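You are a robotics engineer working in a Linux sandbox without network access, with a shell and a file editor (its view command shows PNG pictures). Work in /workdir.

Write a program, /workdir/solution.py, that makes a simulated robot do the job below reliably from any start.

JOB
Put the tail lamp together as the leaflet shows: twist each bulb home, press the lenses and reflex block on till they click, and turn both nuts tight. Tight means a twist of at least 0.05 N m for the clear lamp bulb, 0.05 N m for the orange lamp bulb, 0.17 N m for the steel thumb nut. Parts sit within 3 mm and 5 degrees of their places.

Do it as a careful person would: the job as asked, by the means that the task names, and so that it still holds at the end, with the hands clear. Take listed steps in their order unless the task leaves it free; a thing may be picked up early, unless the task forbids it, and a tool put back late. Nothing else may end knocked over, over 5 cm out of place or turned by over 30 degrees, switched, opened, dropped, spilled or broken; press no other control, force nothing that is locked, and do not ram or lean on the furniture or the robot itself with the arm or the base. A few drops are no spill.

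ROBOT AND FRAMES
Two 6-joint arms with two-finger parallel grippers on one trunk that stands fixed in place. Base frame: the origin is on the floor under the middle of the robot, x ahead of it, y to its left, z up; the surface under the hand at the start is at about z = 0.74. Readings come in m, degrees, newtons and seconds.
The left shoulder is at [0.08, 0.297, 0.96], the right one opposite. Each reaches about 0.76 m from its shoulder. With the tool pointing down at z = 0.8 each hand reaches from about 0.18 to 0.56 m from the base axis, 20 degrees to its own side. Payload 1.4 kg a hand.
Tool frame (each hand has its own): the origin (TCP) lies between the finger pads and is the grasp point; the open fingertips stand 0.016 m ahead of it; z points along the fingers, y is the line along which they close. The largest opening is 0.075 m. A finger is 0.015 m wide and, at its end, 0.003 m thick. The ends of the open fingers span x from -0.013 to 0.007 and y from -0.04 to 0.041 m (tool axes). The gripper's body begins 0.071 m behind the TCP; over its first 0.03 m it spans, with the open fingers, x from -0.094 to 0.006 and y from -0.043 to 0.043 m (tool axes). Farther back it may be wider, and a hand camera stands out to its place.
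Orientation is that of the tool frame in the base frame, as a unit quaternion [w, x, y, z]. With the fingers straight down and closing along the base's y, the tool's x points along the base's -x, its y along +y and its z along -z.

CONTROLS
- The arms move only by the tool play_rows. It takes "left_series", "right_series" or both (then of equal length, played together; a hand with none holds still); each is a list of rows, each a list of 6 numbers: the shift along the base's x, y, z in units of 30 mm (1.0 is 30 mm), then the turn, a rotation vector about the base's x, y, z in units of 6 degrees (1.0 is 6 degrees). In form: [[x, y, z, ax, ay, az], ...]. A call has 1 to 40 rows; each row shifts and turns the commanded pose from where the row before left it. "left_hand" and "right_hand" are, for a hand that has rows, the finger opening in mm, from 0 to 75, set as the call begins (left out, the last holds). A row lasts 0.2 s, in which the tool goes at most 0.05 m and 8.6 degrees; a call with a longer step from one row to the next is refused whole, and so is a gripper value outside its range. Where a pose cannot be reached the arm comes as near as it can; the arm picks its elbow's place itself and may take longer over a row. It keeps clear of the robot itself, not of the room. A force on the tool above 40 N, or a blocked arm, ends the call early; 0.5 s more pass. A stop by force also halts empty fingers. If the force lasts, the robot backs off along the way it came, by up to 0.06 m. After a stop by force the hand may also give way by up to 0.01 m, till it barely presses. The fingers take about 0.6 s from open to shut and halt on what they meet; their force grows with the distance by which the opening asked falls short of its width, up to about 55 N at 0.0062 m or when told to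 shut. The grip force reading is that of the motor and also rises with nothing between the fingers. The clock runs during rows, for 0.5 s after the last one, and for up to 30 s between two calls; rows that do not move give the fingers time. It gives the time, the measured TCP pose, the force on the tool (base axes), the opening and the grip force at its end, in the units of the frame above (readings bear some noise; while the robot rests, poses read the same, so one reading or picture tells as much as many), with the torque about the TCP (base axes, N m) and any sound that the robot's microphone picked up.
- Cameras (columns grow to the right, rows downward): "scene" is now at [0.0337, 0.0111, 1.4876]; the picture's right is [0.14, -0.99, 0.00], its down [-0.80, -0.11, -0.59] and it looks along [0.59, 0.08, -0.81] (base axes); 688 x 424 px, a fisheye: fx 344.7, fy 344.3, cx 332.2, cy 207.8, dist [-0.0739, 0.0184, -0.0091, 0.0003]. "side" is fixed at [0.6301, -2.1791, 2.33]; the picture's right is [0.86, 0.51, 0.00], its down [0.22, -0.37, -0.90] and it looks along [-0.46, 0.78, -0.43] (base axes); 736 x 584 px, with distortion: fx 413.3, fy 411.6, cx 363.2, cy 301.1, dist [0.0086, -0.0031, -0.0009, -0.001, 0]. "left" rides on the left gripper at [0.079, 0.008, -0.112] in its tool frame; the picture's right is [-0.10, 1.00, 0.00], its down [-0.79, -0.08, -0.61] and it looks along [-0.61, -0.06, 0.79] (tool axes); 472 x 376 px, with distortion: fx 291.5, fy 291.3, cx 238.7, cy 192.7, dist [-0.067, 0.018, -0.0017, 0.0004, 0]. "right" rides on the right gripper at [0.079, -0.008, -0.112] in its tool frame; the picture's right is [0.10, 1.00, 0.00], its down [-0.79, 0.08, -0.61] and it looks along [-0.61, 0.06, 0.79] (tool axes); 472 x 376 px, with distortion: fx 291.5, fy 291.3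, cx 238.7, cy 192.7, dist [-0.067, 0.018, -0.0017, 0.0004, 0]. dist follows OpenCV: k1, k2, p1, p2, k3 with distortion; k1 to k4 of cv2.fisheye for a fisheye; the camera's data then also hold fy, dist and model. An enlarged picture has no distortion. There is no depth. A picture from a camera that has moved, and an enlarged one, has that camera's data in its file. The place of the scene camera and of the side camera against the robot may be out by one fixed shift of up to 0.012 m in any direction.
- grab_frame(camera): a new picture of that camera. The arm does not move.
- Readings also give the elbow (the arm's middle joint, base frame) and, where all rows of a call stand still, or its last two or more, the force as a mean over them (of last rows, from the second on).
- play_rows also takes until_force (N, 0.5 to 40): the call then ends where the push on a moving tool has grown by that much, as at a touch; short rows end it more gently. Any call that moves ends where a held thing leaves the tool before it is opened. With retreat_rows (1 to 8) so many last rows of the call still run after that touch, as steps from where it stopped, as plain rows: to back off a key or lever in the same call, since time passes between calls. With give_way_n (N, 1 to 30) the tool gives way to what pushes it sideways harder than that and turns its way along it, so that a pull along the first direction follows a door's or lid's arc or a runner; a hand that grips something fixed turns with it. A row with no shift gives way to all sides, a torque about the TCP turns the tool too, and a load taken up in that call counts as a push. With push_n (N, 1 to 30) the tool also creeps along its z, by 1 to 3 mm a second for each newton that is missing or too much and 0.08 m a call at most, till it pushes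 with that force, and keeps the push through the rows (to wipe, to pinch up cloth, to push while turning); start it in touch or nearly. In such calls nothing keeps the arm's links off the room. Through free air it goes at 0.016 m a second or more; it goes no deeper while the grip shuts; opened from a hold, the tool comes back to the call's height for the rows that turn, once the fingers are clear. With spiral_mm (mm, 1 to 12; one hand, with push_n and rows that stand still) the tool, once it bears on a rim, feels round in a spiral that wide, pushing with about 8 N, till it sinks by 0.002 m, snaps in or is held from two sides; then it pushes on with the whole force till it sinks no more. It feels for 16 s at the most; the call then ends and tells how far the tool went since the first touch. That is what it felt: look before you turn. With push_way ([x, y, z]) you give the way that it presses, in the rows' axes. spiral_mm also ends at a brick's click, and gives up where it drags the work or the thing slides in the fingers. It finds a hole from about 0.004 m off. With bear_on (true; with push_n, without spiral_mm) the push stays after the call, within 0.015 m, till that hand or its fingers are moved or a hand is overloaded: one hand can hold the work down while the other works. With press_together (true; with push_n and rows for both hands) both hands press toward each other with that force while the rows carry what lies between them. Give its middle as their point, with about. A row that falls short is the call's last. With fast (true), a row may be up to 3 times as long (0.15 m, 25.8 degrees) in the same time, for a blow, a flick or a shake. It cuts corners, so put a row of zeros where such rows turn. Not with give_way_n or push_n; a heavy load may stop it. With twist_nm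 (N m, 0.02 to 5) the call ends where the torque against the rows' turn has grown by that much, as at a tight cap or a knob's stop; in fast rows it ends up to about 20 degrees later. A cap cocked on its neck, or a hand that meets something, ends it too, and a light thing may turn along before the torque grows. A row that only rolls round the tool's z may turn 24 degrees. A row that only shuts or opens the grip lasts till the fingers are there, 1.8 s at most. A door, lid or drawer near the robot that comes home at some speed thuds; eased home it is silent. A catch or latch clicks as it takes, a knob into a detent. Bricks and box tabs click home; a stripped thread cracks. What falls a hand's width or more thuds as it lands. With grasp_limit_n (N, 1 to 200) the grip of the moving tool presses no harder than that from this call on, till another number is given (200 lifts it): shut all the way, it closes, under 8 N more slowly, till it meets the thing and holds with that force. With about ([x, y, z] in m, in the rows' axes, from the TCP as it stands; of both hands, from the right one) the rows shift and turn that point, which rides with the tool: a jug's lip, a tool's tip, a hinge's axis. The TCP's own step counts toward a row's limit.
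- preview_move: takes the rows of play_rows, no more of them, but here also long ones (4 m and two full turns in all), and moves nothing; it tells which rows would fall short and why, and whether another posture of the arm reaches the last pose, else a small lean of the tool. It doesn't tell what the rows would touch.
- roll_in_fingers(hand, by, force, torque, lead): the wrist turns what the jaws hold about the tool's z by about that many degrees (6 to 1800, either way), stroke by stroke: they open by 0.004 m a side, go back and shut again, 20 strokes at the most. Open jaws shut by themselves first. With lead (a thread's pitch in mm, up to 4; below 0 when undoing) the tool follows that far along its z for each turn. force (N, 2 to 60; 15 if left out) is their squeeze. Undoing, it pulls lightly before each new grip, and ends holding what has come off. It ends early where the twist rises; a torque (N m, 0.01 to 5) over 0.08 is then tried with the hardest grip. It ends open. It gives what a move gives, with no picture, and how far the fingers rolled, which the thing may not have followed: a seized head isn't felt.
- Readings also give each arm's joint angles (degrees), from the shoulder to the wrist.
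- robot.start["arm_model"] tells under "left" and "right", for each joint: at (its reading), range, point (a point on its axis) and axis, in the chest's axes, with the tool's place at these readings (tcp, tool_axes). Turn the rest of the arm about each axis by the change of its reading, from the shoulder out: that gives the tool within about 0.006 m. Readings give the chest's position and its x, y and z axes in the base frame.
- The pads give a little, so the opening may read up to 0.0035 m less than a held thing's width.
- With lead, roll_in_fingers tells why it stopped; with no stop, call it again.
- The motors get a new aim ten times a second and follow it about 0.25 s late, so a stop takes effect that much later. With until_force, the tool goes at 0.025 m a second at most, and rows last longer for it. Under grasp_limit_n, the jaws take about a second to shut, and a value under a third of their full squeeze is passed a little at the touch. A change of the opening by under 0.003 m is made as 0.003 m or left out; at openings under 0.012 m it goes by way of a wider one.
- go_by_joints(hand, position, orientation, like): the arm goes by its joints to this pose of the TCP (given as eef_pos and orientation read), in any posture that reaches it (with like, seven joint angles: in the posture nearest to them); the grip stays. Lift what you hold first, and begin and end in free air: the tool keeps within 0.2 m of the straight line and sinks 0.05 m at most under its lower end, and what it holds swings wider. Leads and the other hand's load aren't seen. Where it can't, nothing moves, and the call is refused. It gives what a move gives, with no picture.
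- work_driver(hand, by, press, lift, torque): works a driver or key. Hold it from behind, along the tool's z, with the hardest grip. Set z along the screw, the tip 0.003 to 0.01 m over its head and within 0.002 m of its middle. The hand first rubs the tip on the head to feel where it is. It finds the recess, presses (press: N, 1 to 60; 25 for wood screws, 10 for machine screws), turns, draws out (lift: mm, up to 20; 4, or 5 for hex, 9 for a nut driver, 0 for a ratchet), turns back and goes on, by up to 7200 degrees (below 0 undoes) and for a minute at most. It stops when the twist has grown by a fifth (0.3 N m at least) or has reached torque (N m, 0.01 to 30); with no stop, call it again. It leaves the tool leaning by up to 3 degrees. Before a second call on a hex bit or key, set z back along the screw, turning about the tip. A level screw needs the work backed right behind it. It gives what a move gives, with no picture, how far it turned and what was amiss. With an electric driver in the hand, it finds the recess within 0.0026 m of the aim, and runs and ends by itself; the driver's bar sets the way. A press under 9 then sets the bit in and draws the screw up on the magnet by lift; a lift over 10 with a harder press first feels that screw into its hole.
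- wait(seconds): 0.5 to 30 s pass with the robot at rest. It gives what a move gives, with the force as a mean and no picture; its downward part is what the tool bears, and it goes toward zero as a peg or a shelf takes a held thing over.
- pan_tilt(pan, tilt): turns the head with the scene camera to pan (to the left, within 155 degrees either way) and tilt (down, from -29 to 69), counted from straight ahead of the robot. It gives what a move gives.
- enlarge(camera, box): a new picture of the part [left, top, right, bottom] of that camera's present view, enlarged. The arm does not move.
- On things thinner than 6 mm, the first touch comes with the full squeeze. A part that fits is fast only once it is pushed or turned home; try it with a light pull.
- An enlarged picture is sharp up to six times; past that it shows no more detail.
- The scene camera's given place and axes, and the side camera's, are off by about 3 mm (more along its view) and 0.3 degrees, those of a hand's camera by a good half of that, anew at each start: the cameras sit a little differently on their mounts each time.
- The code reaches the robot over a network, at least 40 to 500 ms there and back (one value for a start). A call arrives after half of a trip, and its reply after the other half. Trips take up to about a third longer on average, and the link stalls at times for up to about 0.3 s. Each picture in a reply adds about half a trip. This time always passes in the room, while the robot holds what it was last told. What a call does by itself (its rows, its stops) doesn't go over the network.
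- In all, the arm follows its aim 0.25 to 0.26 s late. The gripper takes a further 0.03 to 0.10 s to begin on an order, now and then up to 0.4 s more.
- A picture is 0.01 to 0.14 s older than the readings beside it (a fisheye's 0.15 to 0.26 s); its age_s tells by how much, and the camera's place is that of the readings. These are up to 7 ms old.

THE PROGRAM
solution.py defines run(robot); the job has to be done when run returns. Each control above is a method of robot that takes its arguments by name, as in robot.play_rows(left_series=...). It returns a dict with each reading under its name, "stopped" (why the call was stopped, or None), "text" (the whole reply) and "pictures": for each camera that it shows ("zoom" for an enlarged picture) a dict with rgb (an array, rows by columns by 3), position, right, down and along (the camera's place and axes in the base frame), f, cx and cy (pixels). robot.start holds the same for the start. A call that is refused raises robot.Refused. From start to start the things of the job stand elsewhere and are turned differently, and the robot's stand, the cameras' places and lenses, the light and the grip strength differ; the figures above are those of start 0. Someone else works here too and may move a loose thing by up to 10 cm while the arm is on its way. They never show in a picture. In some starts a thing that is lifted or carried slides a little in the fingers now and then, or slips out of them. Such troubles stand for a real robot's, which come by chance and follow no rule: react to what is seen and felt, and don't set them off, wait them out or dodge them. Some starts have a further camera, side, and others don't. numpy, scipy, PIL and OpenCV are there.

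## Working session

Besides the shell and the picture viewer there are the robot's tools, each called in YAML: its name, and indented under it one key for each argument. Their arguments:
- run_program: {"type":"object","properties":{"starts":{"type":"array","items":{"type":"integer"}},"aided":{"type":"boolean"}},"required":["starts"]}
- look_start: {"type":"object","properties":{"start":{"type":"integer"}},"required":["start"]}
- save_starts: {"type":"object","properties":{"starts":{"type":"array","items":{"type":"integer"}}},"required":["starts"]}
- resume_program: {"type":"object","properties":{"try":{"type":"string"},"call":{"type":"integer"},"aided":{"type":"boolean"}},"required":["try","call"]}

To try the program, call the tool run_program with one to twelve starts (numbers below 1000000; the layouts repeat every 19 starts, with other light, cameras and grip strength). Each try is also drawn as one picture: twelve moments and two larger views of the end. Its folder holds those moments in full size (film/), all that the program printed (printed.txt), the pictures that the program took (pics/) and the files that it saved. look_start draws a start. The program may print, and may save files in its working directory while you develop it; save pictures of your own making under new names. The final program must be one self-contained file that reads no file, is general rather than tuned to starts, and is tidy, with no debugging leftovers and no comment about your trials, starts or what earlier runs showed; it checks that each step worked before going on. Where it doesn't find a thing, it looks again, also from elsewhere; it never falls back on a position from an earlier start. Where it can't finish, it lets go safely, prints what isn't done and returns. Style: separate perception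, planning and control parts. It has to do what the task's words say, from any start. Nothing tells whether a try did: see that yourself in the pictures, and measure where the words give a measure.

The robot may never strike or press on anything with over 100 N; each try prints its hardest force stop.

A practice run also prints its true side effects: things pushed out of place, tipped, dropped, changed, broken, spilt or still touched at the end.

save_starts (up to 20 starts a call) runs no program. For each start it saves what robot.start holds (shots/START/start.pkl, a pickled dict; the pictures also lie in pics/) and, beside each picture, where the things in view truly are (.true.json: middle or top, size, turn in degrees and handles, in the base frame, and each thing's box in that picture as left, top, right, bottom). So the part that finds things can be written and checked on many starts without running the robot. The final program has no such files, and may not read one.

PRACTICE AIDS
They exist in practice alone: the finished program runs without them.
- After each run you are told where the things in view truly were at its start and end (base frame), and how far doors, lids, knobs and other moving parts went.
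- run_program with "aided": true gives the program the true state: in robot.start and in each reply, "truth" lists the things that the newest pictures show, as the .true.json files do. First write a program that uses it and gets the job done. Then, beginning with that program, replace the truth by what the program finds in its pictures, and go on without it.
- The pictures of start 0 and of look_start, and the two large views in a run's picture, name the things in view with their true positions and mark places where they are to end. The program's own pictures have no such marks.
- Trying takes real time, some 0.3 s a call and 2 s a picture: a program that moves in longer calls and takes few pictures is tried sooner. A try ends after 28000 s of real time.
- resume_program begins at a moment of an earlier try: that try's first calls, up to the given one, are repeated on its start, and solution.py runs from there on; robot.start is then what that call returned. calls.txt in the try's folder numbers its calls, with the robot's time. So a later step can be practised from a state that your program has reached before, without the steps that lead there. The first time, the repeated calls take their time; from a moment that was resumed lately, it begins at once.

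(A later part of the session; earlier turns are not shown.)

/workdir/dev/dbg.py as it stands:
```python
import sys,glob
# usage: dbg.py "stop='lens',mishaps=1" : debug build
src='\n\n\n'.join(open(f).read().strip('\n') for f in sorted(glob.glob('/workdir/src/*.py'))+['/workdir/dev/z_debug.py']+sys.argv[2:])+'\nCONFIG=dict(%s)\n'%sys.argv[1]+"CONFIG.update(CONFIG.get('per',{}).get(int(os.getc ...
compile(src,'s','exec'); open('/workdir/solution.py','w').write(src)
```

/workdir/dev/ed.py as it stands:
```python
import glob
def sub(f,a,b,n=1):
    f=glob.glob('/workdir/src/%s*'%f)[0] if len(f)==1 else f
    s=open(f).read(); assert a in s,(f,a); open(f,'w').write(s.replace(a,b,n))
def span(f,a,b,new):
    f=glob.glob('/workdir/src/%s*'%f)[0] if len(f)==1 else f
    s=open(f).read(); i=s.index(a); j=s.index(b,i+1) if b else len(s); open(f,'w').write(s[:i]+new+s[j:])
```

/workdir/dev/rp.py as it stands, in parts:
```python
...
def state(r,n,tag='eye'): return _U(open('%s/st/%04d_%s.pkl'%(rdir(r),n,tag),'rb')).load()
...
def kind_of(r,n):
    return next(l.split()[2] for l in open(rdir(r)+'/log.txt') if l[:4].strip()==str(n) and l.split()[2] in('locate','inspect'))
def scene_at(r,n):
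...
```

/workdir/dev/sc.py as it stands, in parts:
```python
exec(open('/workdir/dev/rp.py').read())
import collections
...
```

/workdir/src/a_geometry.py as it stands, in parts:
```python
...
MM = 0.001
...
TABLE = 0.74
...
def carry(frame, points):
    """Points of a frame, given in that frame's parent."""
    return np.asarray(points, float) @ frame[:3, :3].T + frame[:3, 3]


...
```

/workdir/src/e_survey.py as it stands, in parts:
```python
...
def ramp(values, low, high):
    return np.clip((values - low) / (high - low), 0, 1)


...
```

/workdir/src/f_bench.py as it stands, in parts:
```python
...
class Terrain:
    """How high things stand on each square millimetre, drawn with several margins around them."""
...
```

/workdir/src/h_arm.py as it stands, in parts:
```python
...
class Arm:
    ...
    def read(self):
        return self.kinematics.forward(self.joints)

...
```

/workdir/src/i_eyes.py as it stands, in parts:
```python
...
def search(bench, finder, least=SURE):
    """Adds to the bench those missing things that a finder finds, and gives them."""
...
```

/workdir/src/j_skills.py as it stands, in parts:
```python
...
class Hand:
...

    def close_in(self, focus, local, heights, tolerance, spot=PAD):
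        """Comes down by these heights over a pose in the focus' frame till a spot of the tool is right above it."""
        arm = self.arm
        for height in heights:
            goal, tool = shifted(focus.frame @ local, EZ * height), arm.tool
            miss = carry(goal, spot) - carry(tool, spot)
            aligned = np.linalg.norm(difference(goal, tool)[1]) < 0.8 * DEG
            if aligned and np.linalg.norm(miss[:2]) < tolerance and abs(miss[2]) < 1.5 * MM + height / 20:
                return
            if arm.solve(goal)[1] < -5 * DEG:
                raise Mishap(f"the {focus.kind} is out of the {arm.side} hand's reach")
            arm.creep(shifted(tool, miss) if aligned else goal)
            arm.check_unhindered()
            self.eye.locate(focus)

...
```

View /workdir/view/nuts.png

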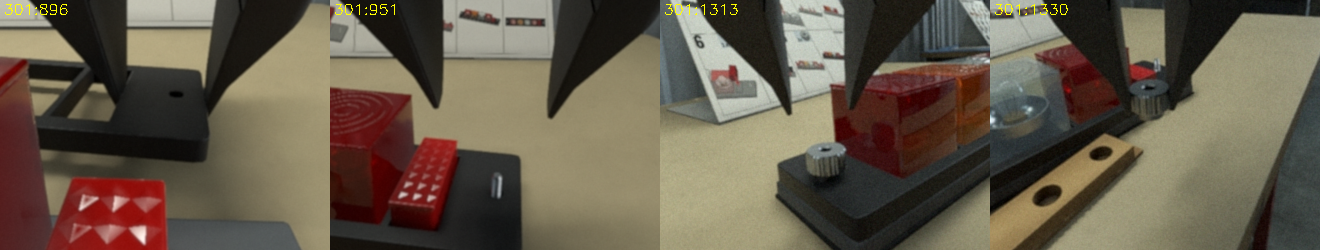

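View /workdir/view/ends.png

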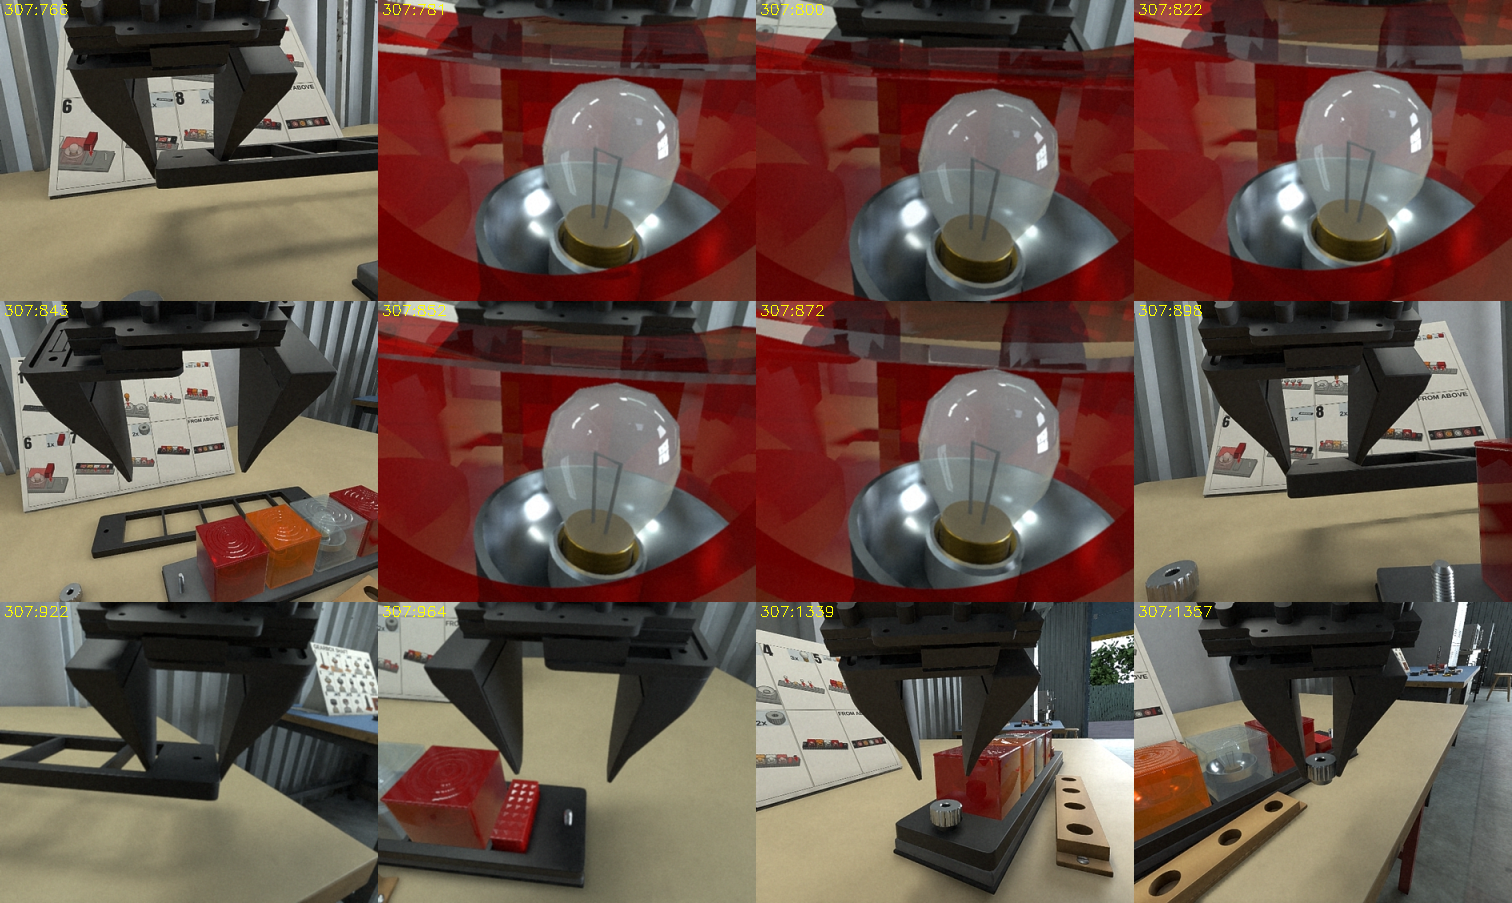

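```bash
cd /workdir && for n in 777 779 781 798 800 822; do cat runs/058_start307/pics/${n}_zoom.json 2>/dev/null | tr -d ' \n'; echo; done; sed -n 137,204p src/f_bench.py; sed -n 1,262p src/g_plan.py; grep -n "def hand_skin" -B3 -A22 src/*.py | cut -d- -f3-
```

```text
{"position":[0.4968,-0.1131,0.8565],"right":[0.1272,0.9861,-0.1071],"down":[0.3386,0.0584,0.9391],"along":[0.9324,-0.1557,-0.3265],"f":275.1,"cx":239.0,"cy":191.8,"age_s":0.026}
{"position":[0.4978,-0.1152,0.8319],"right":[0.1321,0.985,-0.1108],"down":[0.3414,0.0597,0.938],"along":[0.9306,-0.1617,-0.3284],"f":275.1,"cx":239.0,"cy":191.8,"age_s":0.053}
{"position":[0.4973,-0.1131,0.8078],"right":[0.1316,0.9851,-0.1112],"down":[0.3426,0.06,0.9376],"along":[0.9303,-0.1614,-0.3297],"f":275.1,"cx":239.0,"cy":191.8,"age_s":0.029}
{"position":[0.4972,-0.115,0.8315],"right":[0.1287,0.9859,-0.1074],"down":[0.3421,0.0575,0.9379],"along":[0.9308,-0.1575,-0.3299],"f":275.1,"cx":239.0,"cy":191.8,"age_s":0.044}
{"position":[0.4986,-0.1135,0.8094],"right":[0.1281,0.9861,-0.1056],"down":[0.3385,0.0565,0.9393],"along":[0.9322,-0.156,-0.3265],"f":275.1,"cx":239.0,"cy":191.8,"age_s":0.034}
{"position":[0.4969,-0.1136,0.8068],"right":[0.1295,0.9851,-0.1132],"down":[0.3451,0.0623,0.9365],"along":[0.9295,-0.1603,-0.3319],"f":275.1,"cx":239.0,"cy":191.8,"age_s":0.052}
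class Terrain:
    """How high things stand on each square millimetre, drawn with several margins around them."""

    LOW, SIZE = np.array([-0.45, -1.0]), np.array([1550, 2000])
    MARGINS = (0, 2, 4, 7, 11)

    def __init__(self, bench, without=()):
        blocks = [] if bench.leaflet is None else [(240, bench.leaflet)]
        for thing in [*bench.things, *(HAZARD.at(pose((*spot[:2], TABLE))) for spot in bench.hazards)]:
            if thing not in without:
                bodies = [carry(thing.frame, solid.corners) for solid in thing.shape.solids]
                blocks += [((corners[:, 2].max() - TABLE) / MM, corners[:, :2]) for corners in bodies]
        self.heights = np.zeros((len(self.MARGINS), *self.SIZE), np.uint8)
        for top, corners in sorted(blocks, key=lambda block: block[0]):
            outline = cv2.convexHull(np.round((corners - self.LOW)[:, ::-1] / MM * 16).astype(np.int32))
            for layer, margin in zip(self.heights, self.MARGINS):
                cv2.fillConvexPoly(layer, outline, round(top + margin), shift=4)
                if margin:
                    cv2.polylines(layer, [outline], True, round(top + margin), 2 * margin, shift=4)

    def headroom(self, points, levels):
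        """How far each point lies above the things, with the margin of its level."""
        cells = np.clip(((points[..., :2] - self.LOW) / MM + 0.5).astype(np.int32), 0, self.SIZE - 1)
        return points[..., 2] - TABLE - self.heights[levels, cells[..., 0], cells[..., 1]] * MM

    def crowding(self, tools, opening, mirror):
        """For each pose of the hand: 0 where it has plenty of room, up to infinity where it touches."""
        skin, levels = hand_skin(opening, mirror)
        points = skin @ tools[:, :3, :3].transpose(0, 2, 1) + tools[:, None, :3, 3]
        free = clears_table(tools, opening, mirror) & (depth_in_chest(points) < 3 * MM)
        cost = np.where(free, 200 * depth_in_chest(points - CHEST_MARGIN), np.inf)
        for extra, price in enumerate((np.inf, 1.5, 0.7)):
            cost[(self.headroom(points, levels + extra) < 0).any(1)] += price
        return cost

    def straddling(self, tools, width, mirror):
        """For each pose of the hand, whether its fingers, shut on a part, could catch on a neighbour as wide."""
        return np.isinf(self.crowding(tools, width - 3 * MM, mirror))

    def blindness(self, tools):
        """For each pose of the hand, how badly its camera sees the fingertips: hidden, level or past the chest."""
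        sight = np.linspace([64, 0, -86], [21, 0, -14], 12) * MM @ tools[:, :3, :3].transpose(0, 2, 1)
        hidden = (self.headroom(sight + tools[:, None, :3, 3], 2) < 0).any(1)
        behind = ramp(sight[:, 0, 0] + tools[:, 0, 3], 0.19, 0.15)
        return np.maximum(hidden, 0.3 * ramp(sight[:, 0, 2], 25 * MM, 8 * MM)) + 4 * behind


@functools.cache
def skin_of(shape, *spacings):
    """Points on each solid of a shape; the last spacing holds for all further solids."""
    return [solid.surface(spacings[min(index, len(spacings) - 1)] * MM) for index, solid in enumerate(shape.solids)]


def hand_skin(opening, mirror):
    """Points on the hand in tool axes, and the level of margin that each needs."""
    groups = [(points + EY * side * opening / 2, int(index > 1)) for side in (-1, 1)
              for index, points in enumerate(skin_of(FINGERS[side], 4, 5, 9, 14))]
    groups += [(points, 2) for points in skin_of(PALM, 22, 40) + skin_of(BOOMS[mirror], 12, 9)]
    return (np.vstack([points for points, _ in groups]),
            np.concatenate([np.full(len(points), level) for points, level in groups]))


def laden_skin(arm, opening):
    """Points on a hand and on what it holds, in tool axes."""
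    load = [carry(arm.grip, points) for points in skin_of(arm.held.shape, 14)] if arm.held else []
    return np.vstack([hand_skin(opening, arm.mirror)[0], *load])


# =============================================================================
# Planning: grasps, the way of a part to its seat, and the arm's paths
# =============================================================================

WIDEST = 0.075
GAPS = ((15 * MM, 0.0), (8 * MM, 0.8))      # how much wider than a part the fingers open, and the cost of that
SNUG_GAPS = ((5 * MM, 1.6), (3.2 * MM, 3.2))  # enough for letting go
HOP_COST, BLIND_COST, STRADDLE_COST = 3.0, 5.0, 12.0
DROOP = 0.08        # how far a carried part may hang below its path, in parts of its radius
# Where to leave a toppled nut on its way: a hand can turn it by 80 degrees, and it falls the rest.
RIGHTING_LIES = [(tilt, range(0, 360, 30)) for tilt in (10, 90, 100)]
PLATE_SHIFTS = ((20 * MM, 0), (37 * MM, 0), (110 * MM, 22), (220 * MM, 26))      # to put it nearer, and the cost


@dataclass(eq=False)
class Grasp:
    """A way to hold a part: the tool's poses in the part's frame, all alike by the part's symmetry."""
    tools: np.ndarray
    width: float
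    cost: float = 0.0
    seats: bool = True      # whether the part can be seated while so held


def leaning(point, bearing, lean, pad=(0, 0, 0)):
    """The tool, leant from the vertical towards a bearing, with a spot of its pads at a point."""
    return pose(point, turn(EZ * bearing) @ turn(-EY * lean) @ DOWN) @ pose(np.negative(pad))


def fingertips_at(point, bearing, lean):
    """The tool with its lowest corner as high as a point and the end of its pads right above that."""
    lowest = max(9 * np.cos(lean) + x * np.sin(lean) for x in (-3, 7.5)) * MM
    return leaning(np.add(point, EZ * lowest), bearing, lean, PAD)


@functools.cache
def grasps_of(kind):
    def around(tool, cants=(0,)):
        return np.vstack([spins(kind) @ turned(tool, np.cross(tool[:3, 1], EZ) * cant * DEG) for cant in cants])

    leans = np.arange(-20, 51, 5) * DEG
    if kind == "bulb":
        lying, glass = inverse(resting(SHAPES[kind], turn(EY * BULB_TILT * DEG))), EZ * GLASS_MIDDLE * MM
        across = [Grasp(around(leaning(glass, 0, lean, PAD)), 25 * MM, seats=abs(lean) < 1)
                  for lean in np.r_[-130:-50:10, -50:51:5, 60:131:10] * DEG]
        askew = [Grasp(around(pose(glass, lying[:3, :3]) @ leaning(0, bearing * DEG, lean, PAD)), 25 * MM, 3.0, False)
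                 for bearing in (-20, 20, -160, 160) for lean in leans[::2]]
        endwise = [Grasp(around(lying @ fingertips_at(EZ * (TABLE + 3 * MM), bearing * DEG, lean)), 48 * MM, 1.5, False)
                   for bearing in (-90, 90) for lean in leans[::2]]
        return across + askew + endwise
    if kind == "reflector":
        return [Grasp(around(leaning(EZ * 18 * MM, 0, lean, PAD)), 49.5 * MM) for lean in np.arange(-35, 51, 5) * DEG]
    if kind == "nut":
        lying = inverse(resting(SHAPES[kind], turn(EY * np.pi / 2)))
        righting = [Grasp(around(leaning(EZ * height * MM, 0, lean * DEG, PAD + EZ * 4 * MM)), 21 * MM, cost, False)
                    for height, cost, some in ((10.5, 3.0, range(-135, 136, 10)), (6.0, 4.0, (-135, 145)))
                    for lean in some]
        endwise = [Grasp(around(lying @ fingertips_at(EZ * (TABLE + 2 * MM), bearing * DEG, lean)), 16 * MM, 3.0, False)
                   for bearing in (-90, 90) for lean in leans[1::2]]
        return [Grasp(around(fingertips_at(EZ * 3 * MM, 0, lean)), 21 * MM) for lean in leans] + righting + endwise
    if kind == "lens":
        return [Grasp(around(fingertips_at(np.array([-back, 0, height]) * MM, 0, lean)), 57.6 * MM, cost, not back)
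                for back, height, cost in ((0, 27, 0.0), (0, 36, 0.5), (0, 45, 1.2), (0, 51.5, 4.5),
                                           (18, 44, 1.7), (24, 48, 3.5))
                for lean in np.r_[-20:66:5, 68] * DEG]
    if kind == "block":
        return [Grasp(around(fingertips_at(EZ * 11 * MM, bearing * DEG, lean), (0, -4, 4)), width * MM)
                for bearing, width in ((0, 57.6), (90, 23.6)) for lean in leans]
    if kind == "plate":
        return [Grasp(around(fingertips_at(np.array([BAYS[2], 0, 21]) * MM, bearing * DEG, lean)), 20.2 * MM)
                for bearing in range(0, 360, 15) for lean in leans]
    return [Grasp(around(fingertips_at(np.array([x, -side * back, 2]) * MM, side * 90 * DEG, lean)),
                  width * MM, back / 25, seats=x > 150)
            for x, width in ((161.3, 42.9), (-162.3, 40.9)) for side in (-1, 1) for back in (0, 18) for lean in leans]


def reach_cost(arm, tools, least_room=1 * DEG):
    """How awkward each pose is for an arm that comes down to it from above; infinite out of reach."""
    raised = tools.copy()
    raised[..., 2, 3] += 0.07
    joints, room = arm.solve(tools)
    room = np.minimum(room, arm.solve(raised)[1])
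    slant = np.arccos(np.clip(-tools[..., 2, 2], -1, 1))
    cost = (3 * np.exp(-np.maximum(room, least_room) / (4 * DEG)) + (slant / (45 * DEG)) ** 2
            + 0.3 * (joints[..., 5] / (90 * DEG)) ** 2)
    return np.where(room > least_room, cost, np.inf)


def lies_free(bench, terrain, thing, places, level=-1):
    """For each of some poses, whether a part so placed is on the table and keeps a level of margin to all else."""
    places, edges = np.reshape(places, (-1, 4, 4)), ConvexHull(bench.table).equations
    skin = np.vstack(skin_of(thing.shape, 14))
    points = (skin @ places[:, :3, :3].transpose(0, 2, 1) + places[:, None, :3, 3]) * [1, 1, 0] + EZ * (TABLE + MM / 2)
    free = ((terrain.headroom(points, level) > 0) & (points[..., 0] > CHEST_FRONT)).all(1)
    free[free] = (points[free][..., :2] @ edges[:, :2].T + edges[:, 2] < -0.03).all((1, 2))
    return free


def free_places(bench, thing):
    """Poses on bare table in which a part could be put down on its way."""
    terrain, places = Terrain(bench, [thing]), []
    spots = list(itertools.product(np.arange(0.24, 0.68, 0.04), np.arange(-0.7, 0.7, 0.04), [0]))
    for tilt, headings in RIGHTING_LIES if thing.kind == "nut" and thing.frame[2, 2] < 0.9 else LIES[thing.kind][:1]:
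        for rotation in turns_of(tilt, sorted({angle // 15 * 15 for angle in headings})):
            frames = np.tile(resting(thing.shape, rotation), (len(spots), 1, 1))
            frames[:, :3, 3] += spots
            places += list(frames[lies_free(bench, terrain, thing, frames)])
    return places


@dataclass
class Hop:
    """One pick and one placement: into a seat, or (with no seat) onto the table."""
    cost: float
    thing: Thing
    arm: "Arm"
    grasp: Grasp
    take: np.ndarray        # the tool in the part's frame as it is picked up
    opening: float
    seat: Seat
    place: np.ndarray
    leave: np.ndarray       # the tool in the frame of the place


class Router:
    """Finds the cheapest chain of hops that brings a part into one of some seats, or to one of some places.

    A stop is a place of the part, a hold is an arm with a grasp. Room for the hand is looked
    at only for the stops that a cheapest chain would use."""

    def __init__(self, bench, arms, thing, shunned, seats=(), places=(), ignored=()):
        self.thing, self.terrain = thing, Terrain(bench, [thing, *ignored])
        self.holds = [(arm, grasp) for arm in arms for grasp in grasps_of(thing.kind)]
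        stops = [(seat, bench.place_of(seat)) for seat in seats]
        stops += [(None, place) for place in itertools.compress(places, lies_free(bench, self.terrain, thing, places))]
        self.goals = list(range(1, len(stops) + 1))
        stops += [(seat, bench.place_of(seat)) for seat in bench.free_holes() if thing.kind == "bulb"]
        stops += [(None, place) for place in free_places(bench, thing)]
        self.seats = [None] + [seat for seat, _ in stops]
        self.places = np.array([thing.frame] + [place for _, place in stops])
        self.costs = np.stack([self._reach(arm, grasp) for arm, grasp in self.holds], axis=1)
        self.costs[np.outer(list(map(bool, self.seats)), [not grasp.seats for _, grasp in self.holds])] = np.inf
        self.shunned, self.details = shunned, {}

    def _reach(self, arm, grasp):
        rows = np.einsum("pi,tij->ptj", self.places[:, 2, :3], grasp.tools[:, :3, :3])
        stops, ways = np.nonzero((np.abs(rows[..., 1]) < 0.2) & (rows[..., 2] < -0.35))
        costs = np.full(rows.shape[:2], np.inf)
        tools = self.places[stops] @ grasp.tools[ways]
        costs[stops, ways] = np.where(clears_table(tools, grasp.width, arm.mirror), reach_cost(arm, tools), np.inf)
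        return costs.min(1) + grasp.cost

    def _examine(self, stop):
        """Replaces the hopeful costs at a stop by the true ones."""
        self.details[stop] = {}
        for index in np.flatnonzero(np.isfinite(self.costs[stop])):
            arm, grasp = self.holds[index]
            tools = self.places[stop] @ grasp.tools
            reach = (reach_cost(arm, tools) + grasp.cost + 8 * np.abs(tools[:, 2, 1])
                     + self.terrain.blindness(tools) * (BLIND_COST if self.seats[stop] else 1.0))
            for tool in self.shunned:
                reach += 2 * (np.abs(tools - tool).max((1, 2)) < 0.25)
            ways = np.flatnonzero(np.isfinite(reach) & (np.abs(tools[:, 2, 1]) < 0.2))
            options = [(np.inf, 0, 0)]
            seated = stop in self.goals and bool(self.seats[stop])
            if seated:
                tools[:, 2, 3] += 2 * MM
                reach[ways] += STRADDLE_COST * self.terrain.straddling(tools[ways], grasp.width, arm.mirror)
            for gap, price in SNUG_GAPS if seated else GAPS:
                opening = min(grasp.width + gap, WIDEST)
                costs = reach[ways] + price + self.terrain.crowding(tools[ways], opening, arm.mirror)
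                options += zip(costs, ways, itertools.repeat(opening))
            self.costs[stop, index], *self.details[stop][index] = min(options)

    def _cheapest_chain(self):
        """Cost, stops and first hold of the cheapest chain by the costs known so far."""
        remaining = np.full(len(self.places), np.inf)
        remaining[self.goals] = 0
        for _ in range(4):
            leaving = self.costs + remaining[:, None]
            taking = self.costs + leaving.min(0) + HOP_COST
            remaining = np.minimum(remaining, taking.min(1))
        stops = [0]
        while stops[-1] not in self.goals and np.isfinite(remaining[0]):
            stops.append(leaving[:, taking[stops[-1]].argmin()].argmin())
        return remaining[0], stops, taking[0].argmin()

    def first_hop(self, limit=np.inf):
        """The first hop of the cheapest chain, or None if none costs less than the limit."""
        while True:
            cost, self.chain, index = self._cheapest_chain()
            if cost >= limit:
                return None
            fresh = [stop for stop in self.chain if stop not in self.details]
            if not fresh:
                break
            for stop in fresh:
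                self._examine(stop)
        stop, (arm, grasp) = self.chain[1], self.holds[index]
        (take, opening), (leave, _) = self.details[0][index], self.details[stop][index]
        return Hop(cost, self.thing, arm, grasp, grasp.tools[take], opening,
                   self.seats[stop], self.places[stop], grasp.tools[leave])


class Planner:
    """Decides which thing to move next, and how."""

    def __init__(self, bench, arms):
        self.bench, self.arms = bench, arms
        self.shunned = []       # poses of the tool in which something went amiss

    def route(self, thing, limit=np.inf, **goals):
        return Router(self.bench, self.arms, thing, self.shunned, **goals).first_hop(limit)

    def next_move(self, seats):
        """A hop or a drag that leads towards filling one of these seats, or None."""
        wanted = {thing: [seat for seat in seats if (seat.kind, seat.colour) == (thing.kind, thing.colour)]
                  for thing in self.bench.parts}
        parts, move = [thing for thing in wanted if wanted[thing]], None
        for thing in parts:
            move = self.route(thing, move.cost if move else np.inf, seats=wanted[thing]) or move
        for thing in parts:
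            move = move or self._make_room(thing, seats=wanted[thing]) or plan_drag(self.bench, self.arms, thing)
        return move

    def _make_room(self, thing, **goals):
        """A hop that takes another loose part out of a thing's way."""
        others = [other for other in self.bench.parts if other is not thing and other.kind != "rim"]
        hop = self.route(thing, ignored=others, **goals)
        if hop is None:
            return None
        hand = hand_skin(hop.opening, hop.arm.mirror)[0]
        needed = np.vstack([carry(thing.frame @ hop.take, hand), carry(hop.place @ hop.leave, hand),
                            carry(hop.place, np.vstack(skin_of(thing.shape, 14)))])

        def gap(other):
            return np.linalg.norm(needed - other.middle, axis=1).min() - other.shape.radius

        for other in sorted((other for other in others if gap(other) < 10 * MM), key=gap):
            places = [place for place in free_places(self.bench, other) if gap(other.at(place)) > 45 * MM]
            if clearing := self.route(other, places=places):
                return clearing
        return None

    def _late_holds(self):
        """For each seat of the later steps: the tool's poses on the plate that clear the earlier parts, with costs."""
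        model, holds = Bench(), []
        model.things = [self.bench.plate]
        for seat in model.seats:
            if seat.kind not in ("reflector", "bulb"):
                terrain, place = Terrain(model), model.place_of(seat, seat.levels.release + 2 * MM)
                grasps = [grasp for grasp in grasps_of(seat.kind) if grasp.seats]
                tools = np.vstack([inverse(model.plate.frame) @ place @ grasp.tools for grasp in grasps])
                costs = np.hstack([grasp.cost + terrain.crowding(place @ grasp.tools, grasp.width + 4 * MM, 1)
                                   for grasp in grasps])
                holds.append((tools[np.isfinite(costs)], costs[np.isfinite(costs)]))
            model.things.append(Thing(seat.kind, SHAPES[seat.kind], model.place_of(seat, seat.levels.home)))
        return holds

    def _awkwardness(self, plates):
        """For each pose of the plate, how hard the arms find it to reach the seats of the later steps."""
        return sum(np.min([reach_cost(arm, plates[:, None] @ tools) + costs for arm in self.arms], (0, 2), initial=40)
    return [solid.surface(spacings[min(index, len(spacings) - 1)] * MM) for index, solid in enumerate(shape.solids)]


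src/f_bench.py:190:def hand_skin(opening, mirror):
    """Points on the hand in tool axes, and the level of margin that each needs."""
    groups = [(points + EY * side * opening / 2, int(index > 1)) for side in (-1, 1)
              for index, points in enumerate(skin_of(FINGERS[side], 4, 5, 9, 14))]
    groups += [(points, 2) for points in skin_of(PALM, 22, 40) + skin_of(BOOMS[mirror], 12, 9)]
    return (np.vstack([points for points, _ in groups]),
            np.concatenate([np.full(len(points), level) for points, level in groups]))


def laden_skin(arm, opening):
    """Points on a hand and on what it holds, in tool axes."""
    load = [carry(arm.grip, points) for points in skin_of(arm.held.shape, 14)] if arm.held else []
    return np.vstack([hand_skin(opening, arm.mirror)[0], *load])


def depth_in_chest(points):
    """How far some points have to move forward to be clear of the shelf that bears the arms."""
    x, y, z = np.moveaxis(points, -1, 0)
    depths = np.min([CHEST_FRONT - x, 0.45 - np.abs(y), 2 * (0.885 - z), 2 * (z - 0.78)], axis=0)
    return np.clip(depths.max(-1), 0, 0.03)


def clears_table(tools, opening, mirror):
```

```bash
cd /workdir && grep -n "BOOMS" -A5 src/c_parts.py; cat > /tmp/e.py <<'EOF'
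exec(open('/workdir/dev/ed.py').read())
sub('f','''        """For each pose of the hand, how badly its camera sees the fingertips: hidden, level or past the chest."""
        sight = np.linspace([64, 0, -86], [21, 0, -14], 12) * MM @ tools[:, :3, :3].transpose(0, 2, 1)
        hidden = (self.headroom(sight + tools[:, None, :3, 3], 2) < 0).any(1)
        behind = ramp(sight[:, 0, 0] + tools[:, 0, 3], 0.19, 0.15)
        return np.maximum(hidden, 0.3 * ramp(sight[:, 0, 2], 25 * MM, 8 * MM)) + 4 * behind
''','''        """For each pose of the hand, how badly its camera sees the fingertips.

        They may be hidden or seen from level; worse, the camera may be behind the chest or covered by a part."""
        sight = np.linspace([64, 0, -86], [21, 0, -14], 12) * MM @ tools[:, :3, :3].transpose(0, 2, 1)
        headroom = self.headroom(sight + tools[:, None, :3, 3], 2)
        hidden, covered = (headroom < 0).any(1), ramp(headroom[:, 0], 0, -6 * MM)
        behind = ramp(sight[:, 0, 0] + tools[:, 0, 3], 0.19, 0.15)
        return np.maximum(hidden, 0.3 * ramp(sight[:, 0, 2], 25 * MM, 8 * MM)) + 4 * behind + 12 * covered
''')
EOF
python /tmp/e.py; cat > /tmp/c.py <<'EOF'
# how often did logged runs have a covered camera, and how did locate fare there?
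exec(open('/workdir/dev/rp.py').read())
import re
for d in sorted(glob.glob('/workdir/runs/05[67]_*')):
    r=os.path.basename(d).replace('_start',':'); L=open(d+'/log.txt').read().split('\n'); ctx=''; last=None
    for i,l in enumerate(L):
        m=re.search(r'(PICK|INSERT|TWIST|PRESS|DRAG|CHECK_SEATED|PUT_DOWN).{0,24}',l)
        if m: ctx=m.group(0)
        if ' locate ' in l and i+1<len(L) and 'close_in' in L[i+1] and not (ctx==last and ctx.startswith('TWIST')):
            last=ctx; n=int(l[:4]); f,e,a,k=state(r,n-1); A=e.arm
            p=carry(A.tool,np.array([64,0,-86])*MM)
            if p[2]>TABLE+.075: continue
            h=Terrain(f.bench,[A.held]).headroom(p[None],2)[0]
            if h<0: print(r,n,ctx,'h %.0f'%(h*1e3),l[12:60])
EOF
python /tmp/c.py
```

```text
150:BOOMS = {mirror: boom_shape(mirror) for mirror in (-1, 1)}
151-
152-
153-def resting(shape, rotation, place=(0, 0)):
154-    """The pose of a shape so turned that lies on the table with its middle over a place."""
155-    middle, lowest = rotation @ shape.middle, (shape.corners @ rotation[2]).min()
```

```bash
cd /workdir && grep -n "def boom_shape" -A10 src/c_parts.py; grep -n "def ramp" -A4 src/*.py; python dev/dbg.py "mishaps=14,real=14000"
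```

```text
133:def boom_shape(mirror):
134-    """The hand's camera on its boom."""
135-    camera = carry(pose((87, 8 * mirror, -122), turn(-EY * 37.5 * DEG)), box_corners(*[(-12, 12)] * 3))
136-    return bare_shape(box_corners((-20, 80), (8 * mirror - 7, 8 * mirror + 7), (-128, -116)), camera)
137-
138-
139-SHAPES = {"plate": plate_shape(), "rim": rim_shape(), "rack": rack_shape(), "reflector": reflector_shape(),
140-          "bulb": bulb_shape(), "nut": nut_shape(), "lens": box_shape(28.8, 28.8, 57.7),
141-          "block": box_shape(11.8, 28.8, 26.0)}
142-SYMMETRY = {"plate": 1, "rim": 1, "block": 2, "lens": 4, "reflector": 36, "bulb": 36, "nut": 36}
143-FINGERS = {side: finger_shape(side) for side in (-1, 1)}
src/e_survey.py:31:def ramp(values, low, high):
src/e_survey.py-32-    return np.clip((values - low) / (high - low), 0, 1)
src/e_survey.py-33-
src/e_survey.py-34-
src/e_survey.py-35-def disc(radius):
```

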